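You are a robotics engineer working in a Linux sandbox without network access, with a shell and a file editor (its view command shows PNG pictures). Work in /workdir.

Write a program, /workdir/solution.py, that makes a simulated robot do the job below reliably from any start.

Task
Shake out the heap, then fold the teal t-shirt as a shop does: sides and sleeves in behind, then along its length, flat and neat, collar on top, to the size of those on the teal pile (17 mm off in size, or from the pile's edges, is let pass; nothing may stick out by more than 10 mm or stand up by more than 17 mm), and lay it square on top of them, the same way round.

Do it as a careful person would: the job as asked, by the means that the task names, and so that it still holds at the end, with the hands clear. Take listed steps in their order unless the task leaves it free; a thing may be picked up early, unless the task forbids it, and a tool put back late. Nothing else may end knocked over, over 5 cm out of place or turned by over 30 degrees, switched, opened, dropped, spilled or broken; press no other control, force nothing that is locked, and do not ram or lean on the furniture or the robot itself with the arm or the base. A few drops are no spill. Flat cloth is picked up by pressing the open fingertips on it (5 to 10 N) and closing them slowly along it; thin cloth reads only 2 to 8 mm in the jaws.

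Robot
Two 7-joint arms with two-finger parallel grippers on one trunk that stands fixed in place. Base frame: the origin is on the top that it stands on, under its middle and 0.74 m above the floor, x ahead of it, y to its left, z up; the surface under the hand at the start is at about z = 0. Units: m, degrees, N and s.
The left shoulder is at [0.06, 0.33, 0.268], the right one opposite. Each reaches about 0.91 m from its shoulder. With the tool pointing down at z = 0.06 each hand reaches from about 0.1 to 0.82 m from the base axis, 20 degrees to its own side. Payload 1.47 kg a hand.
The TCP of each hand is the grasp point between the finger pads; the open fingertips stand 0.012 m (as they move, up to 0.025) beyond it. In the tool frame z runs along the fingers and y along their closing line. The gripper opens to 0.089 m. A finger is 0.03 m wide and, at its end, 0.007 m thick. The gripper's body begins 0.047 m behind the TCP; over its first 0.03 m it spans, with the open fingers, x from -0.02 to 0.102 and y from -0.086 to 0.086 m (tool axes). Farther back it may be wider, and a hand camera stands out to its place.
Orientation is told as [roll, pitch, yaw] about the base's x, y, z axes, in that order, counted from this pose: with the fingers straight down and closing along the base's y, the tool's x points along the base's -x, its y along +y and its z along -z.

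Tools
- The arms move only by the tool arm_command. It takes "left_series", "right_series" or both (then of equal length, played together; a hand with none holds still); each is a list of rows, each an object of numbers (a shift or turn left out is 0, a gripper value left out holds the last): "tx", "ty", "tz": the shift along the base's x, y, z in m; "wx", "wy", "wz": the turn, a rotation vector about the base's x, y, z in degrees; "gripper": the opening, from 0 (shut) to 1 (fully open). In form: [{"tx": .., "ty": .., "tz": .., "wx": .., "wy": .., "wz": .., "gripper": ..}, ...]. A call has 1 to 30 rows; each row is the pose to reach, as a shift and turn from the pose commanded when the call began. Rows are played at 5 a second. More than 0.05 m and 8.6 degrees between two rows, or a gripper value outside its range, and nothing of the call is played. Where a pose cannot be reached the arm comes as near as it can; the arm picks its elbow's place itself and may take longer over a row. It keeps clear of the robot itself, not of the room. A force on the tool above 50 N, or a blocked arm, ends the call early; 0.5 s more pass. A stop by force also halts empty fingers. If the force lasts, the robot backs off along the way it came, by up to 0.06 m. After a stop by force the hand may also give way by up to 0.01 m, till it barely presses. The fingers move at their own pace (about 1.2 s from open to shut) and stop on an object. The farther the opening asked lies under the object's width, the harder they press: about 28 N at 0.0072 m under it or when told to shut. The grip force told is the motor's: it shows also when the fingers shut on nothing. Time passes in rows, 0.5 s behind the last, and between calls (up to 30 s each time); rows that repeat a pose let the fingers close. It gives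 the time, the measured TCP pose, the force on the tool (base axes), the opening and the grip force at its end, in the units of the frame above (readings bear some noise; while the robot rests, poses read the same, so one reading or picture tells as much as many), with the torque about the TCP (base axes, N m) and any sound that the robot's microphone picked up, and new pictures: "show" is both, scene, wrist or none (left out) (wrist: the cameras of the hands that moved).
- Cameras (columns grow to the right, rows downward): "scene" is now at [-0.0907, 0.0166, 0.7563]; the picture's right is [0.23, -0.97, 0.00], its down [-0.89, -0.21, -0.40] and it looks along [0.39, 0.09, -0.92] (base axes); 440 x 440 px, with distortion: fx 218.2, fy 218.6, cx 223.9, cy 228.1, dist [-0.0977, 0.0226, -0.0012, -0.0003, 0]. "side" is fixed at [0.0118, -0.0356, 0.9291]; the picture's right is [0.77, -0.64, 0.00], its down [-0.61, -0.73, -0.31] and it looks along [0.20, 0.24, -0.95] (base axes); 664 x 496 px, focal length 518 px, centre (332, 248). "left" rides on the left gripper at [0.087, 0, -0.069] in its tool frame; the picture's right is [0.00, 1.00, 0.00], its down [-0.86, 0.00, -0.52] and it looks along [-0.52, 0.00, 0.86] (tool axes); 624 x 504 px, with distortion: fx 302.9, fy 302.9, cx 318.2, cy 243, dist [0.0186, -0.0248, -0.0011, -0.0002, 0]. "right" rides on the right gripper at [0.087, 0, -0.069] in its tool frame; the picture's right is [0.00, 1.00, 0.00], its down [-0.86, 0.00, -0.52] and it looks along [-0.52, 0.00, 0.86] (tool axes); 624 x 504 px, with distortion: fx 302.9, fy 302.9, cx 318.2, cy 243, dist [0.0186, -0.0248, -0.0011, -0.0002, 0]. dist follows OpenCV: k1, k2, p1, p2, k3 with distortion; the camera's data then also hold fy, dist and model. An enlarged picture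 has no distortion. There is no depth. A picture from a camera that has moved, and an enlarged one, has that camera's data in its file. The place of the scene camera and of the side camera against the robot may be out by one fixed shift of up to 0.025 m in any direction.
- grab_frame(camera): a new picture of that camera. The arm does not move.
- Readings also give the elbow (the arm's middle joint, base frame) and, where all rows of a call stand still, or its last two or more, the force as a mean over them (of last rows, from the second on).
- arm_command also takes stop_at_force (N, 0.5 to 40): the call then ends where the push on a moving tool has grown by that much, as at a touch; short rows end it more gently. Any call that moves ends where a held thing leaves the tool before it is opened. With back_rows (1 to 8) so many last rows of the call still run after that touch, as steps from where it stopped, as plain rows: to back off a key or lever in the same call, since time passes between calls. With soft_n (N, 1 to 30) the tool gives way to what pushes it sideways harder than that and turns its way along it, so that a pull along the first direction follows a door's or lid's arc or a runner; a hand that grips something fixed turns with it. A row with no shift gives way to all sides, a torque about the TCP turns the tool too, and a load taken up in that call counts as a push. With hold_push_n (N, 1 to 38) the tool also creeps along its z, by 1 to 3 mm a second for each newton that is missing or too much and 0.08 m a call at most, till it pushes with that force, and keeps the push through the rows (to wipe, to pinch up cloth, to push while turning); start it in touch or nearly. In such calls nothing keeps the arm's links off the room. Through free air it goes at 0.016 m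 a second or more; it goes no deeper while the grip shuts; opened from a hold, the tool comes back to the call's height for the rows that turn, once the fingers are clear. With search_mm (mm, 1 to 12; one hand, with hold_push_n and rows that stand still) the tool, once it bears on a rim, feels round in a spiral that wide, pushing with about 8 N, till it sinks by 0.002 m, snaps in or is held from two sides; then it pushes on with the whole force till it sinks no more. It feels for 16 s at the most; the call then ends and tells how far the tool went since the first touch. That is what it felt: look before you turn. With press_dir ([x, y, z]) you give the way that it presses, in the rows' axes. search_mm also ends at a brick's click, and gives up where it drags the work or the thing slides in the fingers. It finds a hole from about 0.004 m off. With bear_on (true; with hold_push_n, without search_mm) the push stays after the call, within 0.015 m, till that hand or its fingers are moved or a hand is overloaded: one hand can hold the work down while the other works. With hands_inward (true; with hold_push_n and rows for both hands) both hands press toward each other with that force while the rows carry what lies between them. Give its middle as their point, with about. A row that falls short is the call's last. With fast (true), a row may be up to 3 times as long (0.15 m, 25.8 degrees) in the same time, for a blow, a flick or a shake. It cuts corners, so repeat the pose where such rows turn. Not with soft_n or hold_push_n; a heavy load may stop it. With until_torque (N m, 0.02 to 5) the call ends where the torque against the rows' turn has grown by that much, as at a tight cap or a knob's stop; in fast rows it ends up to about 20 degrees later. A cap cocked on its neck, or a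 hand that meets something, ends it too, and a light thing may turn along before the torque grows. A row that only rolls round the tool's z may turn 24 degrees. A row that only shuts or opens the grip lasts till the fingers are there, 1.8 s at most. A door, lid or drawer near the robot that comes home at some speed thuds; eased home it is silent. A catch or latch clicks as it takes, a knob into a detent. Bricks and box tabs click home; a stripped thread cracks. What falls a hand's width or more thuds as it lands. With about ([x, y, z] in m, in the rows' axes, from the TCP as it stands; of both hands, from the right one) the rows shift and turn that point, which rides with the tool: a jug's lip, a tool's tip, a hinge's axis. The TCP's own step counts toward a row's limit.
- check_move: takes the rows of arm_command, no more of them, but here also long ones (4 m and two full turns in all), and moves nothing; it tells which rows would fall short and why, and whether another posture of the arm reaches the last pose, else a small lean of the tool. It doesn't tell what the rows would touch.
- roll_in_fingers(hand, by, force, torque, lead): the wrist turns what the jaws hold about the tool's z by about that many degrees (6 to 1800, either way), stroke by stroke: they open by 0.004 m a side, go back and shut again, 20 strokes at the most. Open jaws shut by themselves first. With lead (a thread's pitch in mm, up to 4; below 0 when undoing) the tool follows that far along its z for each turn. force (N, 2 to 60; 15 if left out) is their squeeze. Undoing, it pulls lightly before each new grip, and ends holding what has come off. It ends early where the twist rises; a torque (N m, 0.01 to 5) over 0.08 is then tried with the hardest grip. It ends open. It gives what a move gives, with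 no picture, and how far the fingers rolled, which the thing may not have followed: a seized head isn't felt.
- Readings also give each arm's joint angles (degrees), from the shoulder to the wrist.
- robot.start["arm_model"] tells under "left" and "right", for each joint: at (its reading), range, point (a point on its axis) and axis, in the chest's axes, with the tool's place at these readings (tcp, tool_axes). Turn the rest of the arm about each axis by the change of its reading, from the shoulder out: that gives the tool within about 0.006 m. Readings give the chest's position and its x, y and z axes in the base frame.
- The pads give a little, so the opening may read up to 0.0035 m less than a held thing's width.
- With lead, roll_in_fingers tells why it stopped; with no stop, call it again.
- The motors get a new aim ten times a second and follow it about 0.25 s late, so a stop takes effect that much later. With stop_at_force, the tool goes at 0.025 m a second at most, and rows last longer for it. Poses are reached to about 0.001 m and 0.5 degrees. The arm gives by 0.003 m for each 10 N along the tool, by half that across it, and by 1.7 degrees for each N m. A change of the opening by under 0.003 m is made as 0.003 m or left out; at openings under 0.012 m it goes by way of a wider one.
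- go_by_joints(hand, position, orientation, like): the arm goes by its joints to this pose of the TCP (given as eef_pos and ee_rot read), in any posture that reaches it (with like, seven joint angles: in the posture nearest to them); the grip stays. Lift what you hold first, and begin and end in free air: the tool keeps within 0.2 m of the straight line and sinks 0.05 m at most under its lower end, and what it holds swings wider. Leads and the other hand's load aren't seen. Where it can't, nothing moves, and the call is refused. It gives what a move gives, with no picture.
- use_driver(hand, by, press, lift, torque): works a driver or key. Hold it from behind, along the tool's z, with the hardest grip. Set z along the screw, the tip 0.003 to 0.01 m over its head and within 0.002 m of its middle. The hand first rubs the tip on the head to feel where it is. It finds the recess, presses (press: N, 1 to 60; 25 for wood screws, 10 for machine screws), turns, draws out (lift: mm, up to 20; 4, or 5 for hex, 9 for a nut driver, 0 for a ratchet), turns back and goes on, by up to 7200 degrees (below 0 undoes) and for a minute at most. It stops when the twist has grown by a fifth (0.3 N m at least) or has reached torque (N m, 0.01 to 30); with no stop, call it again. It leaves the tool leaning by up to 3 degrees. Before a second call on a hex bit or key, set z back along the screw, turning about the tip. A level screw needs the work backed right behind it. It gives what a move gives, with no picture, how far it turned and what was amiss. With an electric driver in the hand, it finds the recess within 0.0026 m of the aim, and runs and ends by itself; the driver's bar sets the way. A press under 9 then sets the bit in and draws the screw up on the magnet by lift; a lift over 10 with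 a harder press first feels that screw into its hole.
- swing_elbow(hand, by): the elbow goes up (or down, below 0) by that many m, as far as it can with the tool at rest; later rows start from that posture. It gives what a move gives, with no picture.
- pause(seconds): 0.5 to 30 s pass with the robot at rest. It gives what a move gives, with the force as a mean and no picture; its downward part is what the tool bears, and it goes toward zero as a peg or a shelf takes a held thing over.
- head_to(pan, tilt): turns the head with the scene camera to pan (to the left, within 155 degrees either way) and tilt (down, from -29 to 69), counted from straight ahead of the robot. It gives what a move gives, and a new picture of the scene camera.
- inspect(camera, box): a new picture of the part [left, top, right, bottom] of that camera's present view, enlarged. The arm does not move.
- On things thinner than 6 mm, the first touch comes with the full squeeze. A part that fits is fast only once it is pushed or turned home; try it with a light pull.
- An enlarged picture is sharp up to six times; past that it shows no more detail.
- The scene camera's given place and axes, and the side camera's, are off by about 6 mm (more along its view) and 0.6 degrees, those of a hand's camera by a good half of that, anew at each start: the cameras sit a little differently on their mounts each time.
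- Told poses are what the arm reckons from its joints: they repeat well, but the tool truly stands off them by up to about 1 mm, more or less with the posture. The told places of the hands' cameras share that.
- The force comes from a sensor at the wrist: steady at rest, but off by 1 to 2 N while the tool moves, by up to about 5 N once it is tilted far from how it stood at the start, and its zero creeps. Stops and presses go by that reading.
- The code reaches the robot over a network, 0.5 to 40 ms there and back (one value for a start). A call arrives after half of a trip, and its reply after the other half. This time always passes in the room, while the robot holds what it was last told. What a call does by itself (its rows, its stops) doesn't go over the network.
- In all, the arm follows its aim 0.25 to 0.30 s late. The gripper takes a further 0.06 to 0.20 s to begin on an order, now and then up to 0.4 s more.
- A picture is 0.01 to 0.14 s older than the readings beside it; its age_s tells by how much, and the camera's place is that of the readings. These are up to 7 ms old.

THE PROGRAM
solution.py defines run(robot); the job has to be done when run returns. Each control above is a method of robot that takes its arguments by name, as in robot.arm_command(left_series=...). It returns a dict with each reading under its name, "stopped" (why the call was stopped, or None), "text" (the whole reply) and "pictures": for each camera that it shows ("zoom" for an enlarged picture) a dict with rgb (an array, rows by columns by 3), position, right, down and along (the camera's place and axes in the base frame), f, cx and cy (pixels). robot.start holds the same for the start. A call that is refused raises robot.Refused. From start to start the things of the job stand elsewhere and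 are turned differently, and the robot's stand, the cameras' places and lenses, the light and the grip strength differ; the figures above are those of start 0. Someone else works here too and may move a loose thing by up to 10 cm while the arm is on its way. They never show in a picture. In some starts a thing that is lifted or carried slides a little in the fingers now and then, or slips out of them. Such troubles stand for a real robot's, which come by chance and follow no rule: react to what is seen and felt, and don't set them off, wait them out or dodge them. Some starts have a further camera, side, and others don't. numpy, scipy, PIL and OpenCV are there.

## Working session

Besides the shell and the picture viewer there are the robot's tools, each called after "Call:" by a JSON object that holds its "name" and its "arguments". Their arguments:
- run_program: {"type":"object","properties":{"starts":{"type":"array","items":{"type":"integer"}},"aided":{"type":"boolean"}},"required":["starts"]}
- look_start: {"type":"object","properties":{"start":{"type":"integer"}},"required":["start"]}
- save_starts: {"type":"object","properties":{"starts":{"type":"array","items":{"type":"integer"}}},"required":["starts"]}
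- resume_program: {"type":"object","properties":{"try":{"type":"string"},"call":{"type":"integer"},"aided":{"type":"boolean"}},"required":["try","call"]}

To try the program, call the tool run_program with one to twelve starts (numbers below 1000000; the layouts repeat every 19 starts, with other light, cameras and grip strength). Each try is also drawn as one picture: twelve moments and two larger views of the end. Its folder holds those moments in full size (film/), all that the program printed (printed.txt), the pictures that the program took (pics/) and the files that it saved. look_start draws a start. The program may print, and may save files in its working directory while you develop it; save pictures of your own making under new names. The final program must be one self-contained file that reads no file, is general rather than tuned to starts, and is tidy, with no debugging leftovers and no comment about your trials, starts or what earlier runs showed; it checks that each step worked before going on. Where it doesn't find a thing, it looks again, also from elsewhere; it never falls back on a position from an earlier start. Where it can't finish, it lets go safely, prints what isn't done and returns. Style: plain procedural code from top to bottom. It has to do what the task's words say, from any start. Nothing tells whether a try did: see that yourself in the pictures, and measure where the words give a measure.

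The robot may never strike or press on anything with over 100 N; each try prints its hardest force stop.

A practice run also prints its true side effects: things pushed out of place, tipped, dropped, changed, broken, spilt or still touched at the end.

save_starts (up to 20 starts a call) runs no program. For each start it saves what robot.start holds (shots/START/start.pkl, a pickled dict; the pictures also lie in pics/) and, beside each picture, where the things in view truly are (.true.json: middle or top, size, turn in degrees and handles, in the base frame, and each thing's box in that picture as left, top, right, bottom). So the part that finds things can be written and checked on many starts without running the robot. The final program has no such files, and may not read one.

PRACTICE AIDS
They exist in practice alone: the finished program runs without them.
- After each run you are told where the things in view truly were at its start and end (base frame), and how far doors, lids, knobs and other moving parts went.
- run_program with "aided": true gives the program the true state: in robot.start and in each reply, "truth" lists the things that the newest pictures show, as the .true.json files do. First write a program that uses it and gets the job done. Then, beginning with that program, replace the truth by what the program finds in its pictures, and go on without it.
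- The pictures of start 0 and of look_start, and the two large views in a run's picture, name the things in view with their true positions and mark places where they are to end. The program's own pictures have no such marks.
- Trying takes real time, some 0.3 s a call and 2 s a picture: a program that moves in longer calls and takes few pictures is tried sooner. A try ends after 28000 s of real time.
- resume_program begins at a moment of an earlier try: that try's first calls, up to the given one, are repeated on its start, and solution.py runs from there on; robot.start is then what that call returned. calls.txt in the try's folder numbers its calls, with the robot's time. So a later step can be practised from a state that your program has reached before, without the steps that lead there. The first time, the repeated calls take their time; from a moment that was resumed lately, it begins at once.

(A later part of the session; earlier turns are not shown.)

```bash
cd /workdir && wc -l src/*.py solution.py
```

```text
   191 src/a_body.py
   280 src/b_motion.py
   226 src/c_see.py
   578 src/d_job.py
     8 src/t.py
    60 src/t_flap.py
    81 src/x_debug.py
   229 src/x_first.py
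    65 src/x_see.py
  1416 solution.py
  3134 total
```

```bash
cd /workdir && cat src/a_body.py src/b_motion.py
```

```text
import itertools

import cv2
import numpy as np
from scipy.spatial.transform import Rotation as Rot

HANDS = ('left', 'right')
OTHER = {'left': 'right', 'right': 'left'}
BASE = {'left': np.array([0.06, 0.33]), 'right': np.array([0.06, -0.33])}
SHOULDER_Z = 0.268
DOWN = np.diag([-1.0, 1.0, -1.0])
FULL = 0.089
SHELF_Z, SHELF_DEPTH = 0.70, 0.24       # room left along every wall for what hangs on it
S = {}


# ---------------------------------------------------------------- geometry
# A "stance" of a hand is [x, y, z, cam, tilt_x, tilt_y]: the lowest edge of the shut fingertips, the
# direction of its camera side and the way and angle that its fingertips lean (degrees).

def unit(a):
    return np.stack([np.cos(np.radians(a)), np.sin(np.radians(a))], -1)


def angle(v):
    v = np.asarray(v)
    return np.degrees(np.arctan2(v[..., 1], v[..., 0]))


def wrap(a):
    return (a + 180.0) % 360.0 - 180.0


def norm(v):
    return np.linalg.norm(v, axis=-1)


def normed(v):
    return v / np.maximum(norm(v), 1e-9)[..., None]


def left_of(v):
    return np.stack([-v[..., 1], v[..., 0]], -1)


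def dot(a, b):
    return np.sum(a * b, -1)


def middle(o):
    return (o.max(0) + o.min(0)) / 2


def ring(centre, radius):
    return centre + radius * unit(np.arange(0.0, 360.0, 30.0))


def stance(h, xy, z, cam=None, tilt=(0.0, 0.0)):
    az = angle(np.asarray(xy)[:2] - BASE[h])
    return np.array([xy[0], xy[1], z, az if cam is None else az + wrap(cam - az), tilt[0], tilt[1]])


def raised(V, dz):
    return V + np.array([0, 0, dz, 0, 0, 0])


def tip_offset(R):
    edge = np.clip(6 * R[..., 2, :2], -1, 1) * [0.015, 0.007]
    return 0.0245 * R[..., 2] - edge[..., :1] * R[..., 0] - edge[..., 1:] * R[..., 1]


def tool_pose(V):
    """TCP place and tool axes of stances."""
    V = np.asarray(V, float)
    flat = V.reshape(-1, 6)
    zero = np.zeros(len(flat))
    swing = Rot.from_rotvec(np.stack([flat[:, 5], -flat[:, 4], zero], 1), degrees=True)
    twist = Rot.from_rotvec(np.stack([zero, zero, flat[:, 3] + 180], 1), degrees=True)
    R = ((swing * twist).as_matrix() @ DOWN).reshape(V.shape[:-1] + (3, 3))
    return V[..., :3] - tip_offset(R), R


def stance_of(h, p, R):
    tilt = normed(R[:2, 2]) * np.degrees(np.arccos(np.clip(-R[2, 2], -1, 1)))
    swing = Rot.from_rotvec([tilt[1], -tilt[0], 0], degrees=True).as_matrix()
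    tips = p + tip_offset(R)
    return stance(h, tips, tips[2], angle((swing.T @ R)[:, 0]), tilt)


# ---------------------------------------------------------------- room for the arms
HAND_BALLS = np.array([[0, 0, 0], [0, 0.035, -0.06], [0, -0.035, -0.06], [0.085, 0, -0.08],
                       [0, 0, -0.11], [0, 0, -0.175], [0, 0, -0.24]])
RADII = np.array([0.02, 0.035, 0.035, 0.032, 0.048, 0.045, 0.05,
                  0.06, 0.05, 0.05, 0.06, 0.08, 0.07, 0.07, 0.09, 0.07, 0.065])


def limbs(h, V):
    """Balls that cover the arm with its elbow on top, and how far (m) its joints stay from their limits."""
    p, R = tool_pose(V)
    z = R[..., 2]
    shoulder = np.r_[BASE[h], SHOULDER_Z]
    flange = p - 0.247 * z
    fore = normed((flange - shoulder) * [1, 1, 0]) + [0, 0, 0.3]
    for _ in range(6):
        side = normed(fore - dot(fore, z)[..., None] * z)
        wrist = flange - 0.076 * side
        out = normed((wrist - shoulder) * [1, 1, 0])
        W = dot(wrist - shoulder, out) + 1j * (wrist[..., 2] - SHOULDER_Z)
        D = np.abs(W)
        E = 0.2977 * W / D * np.exp(1j * np.arccos(np.clip((D * D - 0.0347) / (0.5954 * D), -1, 1)))
        f = (W - E) / np.abs(W - E) * np.exp(-0.2225j)
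        fore = f.real[..., None] * out + f.imag[..., None] * [0, 0, 1]
    arm = np.stack([W, W - 0.09 * f, W - 0.18 * f, W - 0.27 * f, E, 0.68 * E, 0.36 * E, 0 * E, 0 * E - 0.11j, 0 * E - 0.21j], -1)
    arm = shoulder + arm.real[..., None] * out[..., None, :] + arm.imag[..., None] * [0, 0, 1]
    hand = p[..., None, :] + np.einsum('...ij,kj->...ki', R, HAND_BALLS)
    bend = np.degrees(np.arccos(np.clip(dot(fore, z), -1, 1)))
    roll = np.degrees(np.arccos(np.clip(dot(side, R[..., 0]), -1, 1)))
    up = normed([0, 0, 1] - fore[..., 2:] * fore)
    twist = np.degrees(np.arccos(np.clip(-dot(normed(z - dot(z, fore)[..., None] * fore), up), -1, 1)))
    joints = np.minimum.reduce([0.645 - D, D - 0.175, W.real - 0.07, (bend - 8) / 400, (160 - roll) / 800, (95 - twist) / 600])
    return np.concatenate([hand, arm], -2), joints


def slack(h, V):
    """Least room (m) that stances leave to the joints' limits, the walls, the shelf, the mast and the arm itself."""
    P, joints = limbs(h, V)
    gaps = np.hypot(P[..., 0] - np.clip(P[..., 0], -0.08, np.where(P[..., 2] < 0.2, 0.05, 0.0)), P[..., 1]) - 0.035
    for normal, offset, wall in S['edges']:
        if wall:
            a = offset + 0.01 - P[..., :2] @ normal
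            gaps = np.minimum.reduce([gaps, a, np.hypot(np.maximum(a - SHELF_DEPTH, 0), np.maximum(SHELF_Z - P[..., 2], 0))])
    gaps[..., 1:7] = np.minimum(gaps[..., 1:7], P[..., 1:7, 2] + 0.02)
    own = norm(P[..., :7, None, :] - P[..., None, 14:, :]) - RADII[:7, None] - RADII[14:]
    return np.minimum.reduce([(gaps - RADII)[..., :12].min(-1), own.min((-1, -2)) + 0.015, joints])


def apart(L, R):
    """Least distance between the two arms, from their balls."""
    L, R = L.astype(np.float32), R.astype(np.float32)
    d2 = dot(L, L)[..., :, None] + dot(R, R)[..., None, :] - 2 * L @ np.swapaxes(R, -1, -2)
    return (np.sqrt(np.maximum(d2, 0)) - RADII[:, None] - RADII).min((-1, -2))


LEANS = np.arange(-40.0, 51.0, 10.0)
ENOUGH = 0.03
HOVER = 0.06


def with_hover(V):
    return np.concatenate([V, raised(V[..., [0, -1], :], HOVER)], -2)


def postures(h, way, keep, spins=(0.0,)):
    """The best ways for a hand to follow a path of stances, leaning about its closing line, either side forward, turned by one of the spins."""
    az = angle(way[:, :2] - BASE[h])
    spin, flip, a, b = np.array([c for c in itertools.product(spins, (0.0, 180.0), LEANS, LEANS) if abs(c[2] - c[3]) <= 50 * (len(way) > 1)]).T
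    V = np.tile(way, (len(spin), 1, 1))
    V[..., 3] += (az[0] + wrap(way[0, 3] + spin + flip - az[0]) - way[0, 3])[:, None]
    V[..., 4:] += np.linspace(a, b, len(way)).T[..., None] * unit(V[..., 3])
    costs = (np.abs(a) + np.abs(b) + np.abs(a - b) + 2 * np.abs(spin)) * 4e-5 + np.abs(V[..., 3] - az).max(1) * 2e-5
    room = np.minimum(slack(h, with_hover(V)).min(1), ENOUGH)
    best = np.argsort(costs - room)[:keep]
    return V[best], room[best], costs[best]


def share_out(ways, keep=70, spins=(0.0,), orders=(HANDS, HANDS[::-1])):
    """Gives one or two paths to the hands. Returns the room that this leaves and each hand's stances, in the paths' order."""
    found = []
    for order in orders:
        sets = {h: postures(h, way, keep, spins) for h, way in zip(order, ways)}
        if len(ways) == 1:
            V, room, cost = sets[order[0]]
            found.append((room[0] - cost[0], room[0], {order[0]: V[0]}))
            continue
        (VL, room_l, cost_l), (VR, room_r, cost_r) = sets['left'], sets['right']
        room = np.minimum(room_l[:, None], room_r)
        if room.max() > -0.03:
            L, R = limbs('left', with_hover(VL))[0], limbs('right', with_hover(VR))[0]
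            room = np.minimum(room, apart(L[:, None], R[None]).min(-1))
        else:
            room = room - 0.2
        score = room - cost_l[:, None] - cost_r
        i, j = np.unravel_index(score.argmax(), score.shape)
        found.append((score[i, j], room[i, j], {h: VL[i] if h == 'left' else VR[j] for h in order}))
    return max(found, key=lambda f: f[0])[1:]


def room_along(legs):
    """Least room that both arms have on straight ways through these legs."""
    ways = {h: np.concatenate([np.linspace(a[h], b[h], 6) for a, b in zip(legs, legs[1:])]) for h in HANDS}
    return min(min(slack(h, ways[h]).min() for h in HANDS), apart(*(limbs(h, ways[h])[0] for h in HANDS)).min())


# ---------------------------------------------------------------- moving
class Halt(Exception):
    """A move or a grasp did not come off; the step may be tried again."""


class Slip(Halt):
    """The cloth left a hand on the way; holds the legs that were still to go."""


class Spoilt(Exception):
    """The shirt does not lie as a step needs it; it has to be shaken out anew."""


def measured(h):
    r = S['last']
    return np.array(r[h + '_eef_pos']), Rot.from_euler('xyz', r[h + '_ee_rot'], degrees=True).as_matrix() @ DOWN


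def take_reading(reply, hands=()):
    """Keeps a reply; the named hands are from now on taken to be aimed where they stand."""
    S['last'] = reply
    for h in hands:
        S['aim'][h] = stance_of(h, *measured(h))
    return reply


def force(h):
    return np.array(S['last'][h + '_wrist_force'])


def opening(h):
    return S['last'][h + '_finger_gap']


def play(robot, rows, gaps, **options):
    """Plays rows of stances (hand -> array) with their openings (hand -> list)."""
    count, k = len(next(iter(rows.values()))), 0
    while k < count:
        series = {}
        for h, V in rows.items():
            p0, R0 = tool_pose(S['aim'][h])
            p, R = tool_pose(V[k:k + 30])
            steps = np.c_[p - p0, Rot.from_matrix(R @ R0.T).as_rotvec(degrees=True)]
            series[h + '_series'] = [dict(zip(('tx', 'ty', 'tz', 'wx', 'wy', 'wz'), map(float, s))) for s in steps]
            for row, gap in zip(series[h + '_series'], gaps[h][k:]):
                if gap is not None:
                    row['gripper'] = min(float(gap) / FULL, 1.0)
        reply = take_reading(robot.arm_command(**series, **options))
        remark(reply)  #dbg
        if reply['stopped'] or 'out of reach' in reply['text']:
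            take_reading(reply, rows)
            if 'left the tool' not in str(reply['stopped']):
                raise Halt('an arm was stopped')
            behind = sum(norm(V[k:k + 30, :3] - S['aim'][h][:3]) + np.abs(wrap(V[k:k + 30, 3] - S['aim'][h][3])) / 200 for h, V in rows.items())
            k += int(behind.argmin())
            for h, V in rows.items():
                S['aim'][h][3] = V[k, 3] + wrap(S['aim'][h][3] - V[k, 3])
            raise Slip([dict({h: V[i] for h, V in rows.items()}, gap=next(iter(gaps.values()))[i]) for i in range(k, count)])
        for h, V in rows.items():
            S['aim'][h] = np.array(V[k:k + 30][-1])
        k += 30


def glide(robot, *legs, step=0.045, turn=8.0, **options):
    """Goes through legs (hand -> stance). A leg may also give 'gap', its own 'step' and its least 'rows'."""
    hands = [h for h in HANDS if any(h in leg for leg in legs)]
    now = {h: S['aim'][h] for h in hands}
    rows, gaps = {h: [] for h in hands}, {h: [] for h in hands}
    for leg in legs:
        count = leg.get('rows', 1)
        for h in hands:
            p, R = tool_pose(np.linspace(now[h], leg.get(h, now[h]), 5))
            turned = np.degrees(Rot.from_matrix(R[1:] @ np.swapaxes(R[:-1], 1, 2)).magnitude())
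            count = max(count, 4 * norm(np.diff(p, axis=0)).max() / leg.get('step', step), 4 * turned.max() / turn)
        count = int(np.ceil(count))
        for h in hands:
            rows[h] += list(np.linspace(now[h], leg.get(h, now[h]), count + 1)[1:])
            gaps[h] += [leg.get('gap') if h in leg else None] * count
            now[h] = rows[h][-1]
    play(robot, {h: np.array(V) for h, V in rows.items()}, gaps, **options)


def grip(robot, hands, gap):
    take_reading(robot.arm_command(**{h + '_series': [{'gripper': gap / FULL}] for h in hands}))


def round_base(h, A, B, f):
    """Stances between two others, on a curve round the arm's base."""
    ends = []
    for V in (A, B):
        az, out = angle(V[:2] - BASE[h]), normed(V[:2] - BASE[h])
        ends.append([norm(V[:2] - BASE[h]), az, V[2], wrap(V[3] - az), V[4:] @ out, V[4:] @ left_of(out)])
    r, az, z, cam, ahead, aside = (np.array(ends[0]) + np.outer(f, np.subtract(ends[1], ends[0]))).T
    out = unit(az)
    V = np.c_[BASE[h] + r[:, None] * out, z, az + cam, ahead[:, None] * out + aside[:, None] * left_of(out)]
    V[:, 3] += A[3] - (ends[0][1] + ends[0][3])
    return V


def resting(h):
    out = unit(30.0 if h == 'left' else -3.0)
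    return stance(h, BASE[h] + 0.36 * out, 0.2, tilt=5 * out)


def raise_elbow(robot, h):
    """Brings an elbow that has swung aside back on top, if the hand is high enough for that."""
    V = S['aim'][h]
    if norm(np.array(S['last'][h + '_elbow']) - limbs(h, V)[0][11]) > 0.08 and V[2] > 0.15 and slack(h, V) > 0.01:
        log('   elbow', h, np.round(limbs(h, V)[0][11], 2), S['last'][h + '_elbow'], S['last']['time'])  #dbg
        try:
            jump(robot, h, V)
            log('      ->', S['last'][h + '_elbow'], S['last']['time'], S['last'][h + '_joint angles'])  #dbg
        except robot.Refused as why:
            log('      refused', why)  #dbg
            pass
        S['aim'][h][3] = V[3] + wrap(S['aim'][h][3] - V[3])


def travel(robot, goals, gap=None):
    """Takes empty hands through free air to stances. The other hand, unless it is shut, makes way if it has to."""
    start = dict(S['aim'])
    goals = {h: V for h, V in goals.items() if np.abs(V - start[h]).max() > 1e-6} or goals
    f = np.linspace(0, 1, 7)[1:]
    rest = {h: resting(h) for h in HANDS}
    plans = []
    for aside in ({}, rest) if len(goals) == 1 else ({},):
        end = {**start, **aside, **goals}
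        lifted = {h: raised(V, max(HOVER - V[2], 0)) if end[h] is not V else V for h, V in start.items()}
        plans.append([lifted, end])
        for h in HANDS:
            o = OTHER[h]
            plans.append([lifted, {h: end[h], o: lifted[o]}, end])
            plans.append([lifted, {h: rest[h], o: end[o]}, end])
            plans.append([lifted, {h: rest[h], o: lifted[o]}, {h: rest[h], o: end[o]}, end])
    shut = [h for h in HANDS if h not in goals and opening(h) < 0.012]
    best = None
    for plan in [plan for plan in plans if all(leg[h] is start[h] for leg in plan for h in shut)]:
        ways = {h: np.concatenate([round_base(h, a[h], b[h], f) for a, b in zip(plan, plan[1:])]) for h in HANDS}
        between = apart(*(limbs(h, ways[h])[0] for h in HANDS))
        room = np.minimum.reduce([slack(h, ways[h]) for h in HANDS] + [between])
        length = np.maximum(*(norm(np.diff(ways[h][:, :3], axis=0)) for h in HANDS)).sum()
        score = min(room.min(), ENOUGH) + 0.3 * min(room[-1], ENOUGH) + 0.1 * min(between[1:-2].min(), 0.08) - 0.005 * length - 0.001 * len(plan)
        if best is None or score > best[0]:
            best = score, plan, ways, room.min()
    _, plan, ways, room = best
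    if room < 0.005: log('   travel room', round(room, 3), len(plan))  #dbg
    moving = [h for h in HANDS if np.abs(ways[h] - start[h]).max() > 1e-6] or list(goals)
    marks = {h: np.vstack([plan[0][h], ways[h]])[::2] for h in moving}
    for h in moving:
        marks[h][:, 3] = np.unwrap(marks[h][:, 3], period=360)
        if norm(marks[h][:, :3] - start[h][:3]).max() > 0.12:
            raise_elbow(robot, h)
    legs = [dict({h: marks[h][i] for h in moving}, gap=gap if i else None) for i in range(len(marks[moving[0]]))]
    glide(robot, *legs[all(plan[0][h][2] == start[h][2] for h in moving):], step=0.049, turn=8.4)
    for h in moving:
        V = S['aim'][h]
        S['aim'][h] = stance(h, V, V[2], V[3], V[4:])


def forward(h, q):
    """TCP place, tool axes and the joints' points and axes at these joint angles."""
    model = S['model'][h]
    R, t, points, axes = np.eye(3), np.array(S['chest']), [], []
    for a, p, qi, q0 in zip(model['axis'], model['point'], q, model['at']):
        a, p = normed(np.array(a)), np.array(p)
        points.append(R @ p + t)
        axes.append(R @ a)
        turn = Rot.from_rotvec(a * (qi - q0), degrees=True).as_matrix()
        t, R = t + R @ (p - turn @ p), R @ turn
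    return R @ np.array(model['tcp']) + t, R @ np.array(model['tool_axes']).T, np.array(points), np.array(axes)


def jump(robot, h, V):
    """Goes by joints to a stance, in the posture with the elbow on top."""
    p, R = tool_pose(V)
    sign = -1.0 if h == 'left' else 1.0
    az = angle((p - 0.2 * R[:, 2])[:2] - BASE[h])
    q = np.array([sign * az, 10.0, 0.0, 110.0, 0.0, 60.0, sign * wrap(az - V[3])])
    free = [0, 1, 3, 4, 5, 6]
    for _ in range(40):
        t, Q, points, axes = forward(h, q)
        miss = np.r_[p - t, 0.3 * Rot.from_matrix(R @ Q.T).as_rotvec()]
        J = np.r_[np.cross(axes, t - points).T, 0.3 * axes.T][:, free]
        change = np.degrees(np.linalg.solve(J.T @ J + 1e-4 * np.eye(6), J.T @ miss))
        q[free] += change * min(1.0, 20.0 / max(np.abs(change).max(), 1e-9))
    rpy = Rot.from_matrix(R @ DOWN.T).as_euler('xyz', degrees=True)
    take_reading(robot.go_by_joints(hand=h, position=p.tolist(), orientation=rpy.tolist(), like=wrap(q).tolist()), [h])
    remark(S['last'])  #dbg


def free_stance(h, xy, z, cam=None):
    """A stance that leans toward or away from the arm's base as little as leaves it room."""
    leans = np.arange(-40, 71, 2.0)
    V = np.array([stance(h, xy, z, cam, a * normed(np.asarray(xy)[:2] - BASE[h])) for a in leans])
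    return V[np.argmin(np.abs(leans) * 2e-4 + np.maximum(0.025 - slack(h, V), 0))]


CAMERA = np.array([0.087, 0, -0.069])
CAMERA_AXES = np.array([[0, 1, 0], [-0.856, 0, -0.517], [-0.517, 0, 0.856]])


def clear_of_fingers(u, v):
    """How far directions in a hand camera's view lie from its open fingers and from the picture's borders."""
    u = np.abs(u)
    past = np.maximum.reduce([0.13 - v, np.minimum(0.68 - v, 0.32 - u), 0.7 * (u - 0.42 - v)])
    return np.minimum.reduce([past, 1.0 - u, v + 0.78])


def viewpoint(points, height, hands=HANDS, sway=0.0):
    """A hand and a stance from which its camera, at a height, has a free view of these places, also when shifted sideways by sway."""
    hull = cv2.convexHull(points.astype(np.float32))[:, 0]
    hull = np.linspace(hull, np.roll(hull, 1, 0), 4)[1:].transpose(1, 0, 2).reshape(-1, 2)[::len(hull) // 12 + 1]
    target, half = middle(points), np.ptp(points, axis=0).mean() / 2
    lean, turn, aim = np.array(list(itertools.product(np.arange(-12.0, 46.0, 6.0), np.arange(-120.0, 121.0, 15.0), (-28, -23, -18, -13)))).T
    options = []
    for h in hands:
        cam = angle(target - BASE[h]) + turn
        ahead = np.tan(np.radians(lean + aim))
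        V = np.c_[np.zeros((len(lean), 3)), cam, lean[:, None] * unit(cam)]
        p, R = tool_pose(V)
        eye = np.c_[target - (ahead * height)[:, None] * unit(cam), np.full(len(lean), height)]
        V[:, :3] = eye - R @ CAMERA - p
        rays = (np.c_[hull, np.zeros(len(hull))] - eye[:, None]) @ R @ CAMERA_AXES.T
        framed = clear_of_fingers(rays[..., 0] / rays[..., 2], rays[..., 1] / rays[..., 2]).min(1)
        balls = limbs(h, V)[0]
        down = np.clip(1 - balls[:, 12:, 2:] / height, 0, 1)
        sight = norm(balls[:, 12:, :2] - eye[:, None, :2] - down * (target - eye[:, None, :2])) - RADII[12:] - down[..., 0] * half
        room = np.minimum(slack(h, V), norm(balls[:, 7, :2] - BASE[h]) - 0.13 - sway) - 0.5 * sway
        effort = np.maximum(norm(V[:, :3] - S['aim'][h][:3]) / 0.25, np.abs(wrap(S['aim'][h][3] - angle(S['aim'][h][:2] - BASE[h])) - turn) / 42)
        score = (np.minimum(room, ENOUGH) + 0.3 * np.minimum(sight.min(1), 0) + 0.3 * np.minimum(framed - 0.05, 0)
                 - 0.02 * np.abs(ahead) - 3e-5 * np.abs(turn) - 0.002 * effort)
        options.append((score.max() - 0.008 * (h == 'right'), h, V[score.argmax()]))
    _, h, V = max(options, key=lambda option: option[0])
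    return h, stance(h, V, V[2], V[3], V[4:])


# ---------------------------------------------------------------- taking and letting go of cloth
def press(robot, spots, push, tolerance=1.7):
    """Comes down from above on stances and corrects their height till each hand bears with this force."""
    zero = {h: force(h)[2] for h in spots}
    aim = dict(spots)
    glide(robot, {h: raised(V, 0.014) for h, V in aim.items()}, dict(aim, rows=2))
    for _ in range(4):
        felt = {h: force(h)[2] - zero[h] for h in spots}
        log('   press', {h[0]: (round(float(felt[h]), 1), round(float(aim[h][2]), 4)) for h in spots})  #dbg
        if all(abs(f - push) < tolerance for f in felt.values()):
            break
        aim = {h: raised(aim[h], np.clip((f - push) * 0.00055, -0.004, 0.006) - (0.001 if f < 0.7 else 0)) for h, f in felt.items()}
        glide(robot, dict(aim, rows=2))


def pinch(robot, spots, inward, gap, push=7.0, least=0.0014):
    """Presses the open fingertips on the cloth at stances and shuts them; a hand that misses tries farther inward."""
    travel(robot, {h: raised(V, HOVER) for h, V in spots.items()}, gap)
    S['seen'] = None
    for _ in range(3):
        press(robot, spots, push)
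        grip(robot, spots, 0.0)
        tell('pinched', list(spots))  #dbg
        spots = {h: V + np.r_[0.004 * inward[h], 0, 0, 0, 0] for h, V in spots.items() if opening(h) < least}
        if not spots:
            return
        gap, push = gap + 0.008, push + 1.0
        glide(robot, dict({h: raised(S['aim'][h], 0.006) for h in spots}, gap=0.012, rows=2),
              dict({h: raised(V, 0.03) for h, V in spots.items()}, gap=gap, rows=3))
    raise Halt('the fingers did not get hold of the cloth')


def let_go(robot):
    """Opens both hands where they are and takes them to rest."""
    for _ in range(3):
        try:
            take_reading(S['last'], HANDS)
            glide(robot, dict({h: raised(V, 0.004) for h, V in S['aim'].items()}, gap=0.04, rows=3),
                  {h: raised(V, np.clip(0.12 - V[2], 0.004, 0.06)) for h, V in S['aim'].items()})
            return travel(robot, {h: resting(h) for h in HANDS}, FULL)
        except (Halt, robot.Refused):
            pass
```

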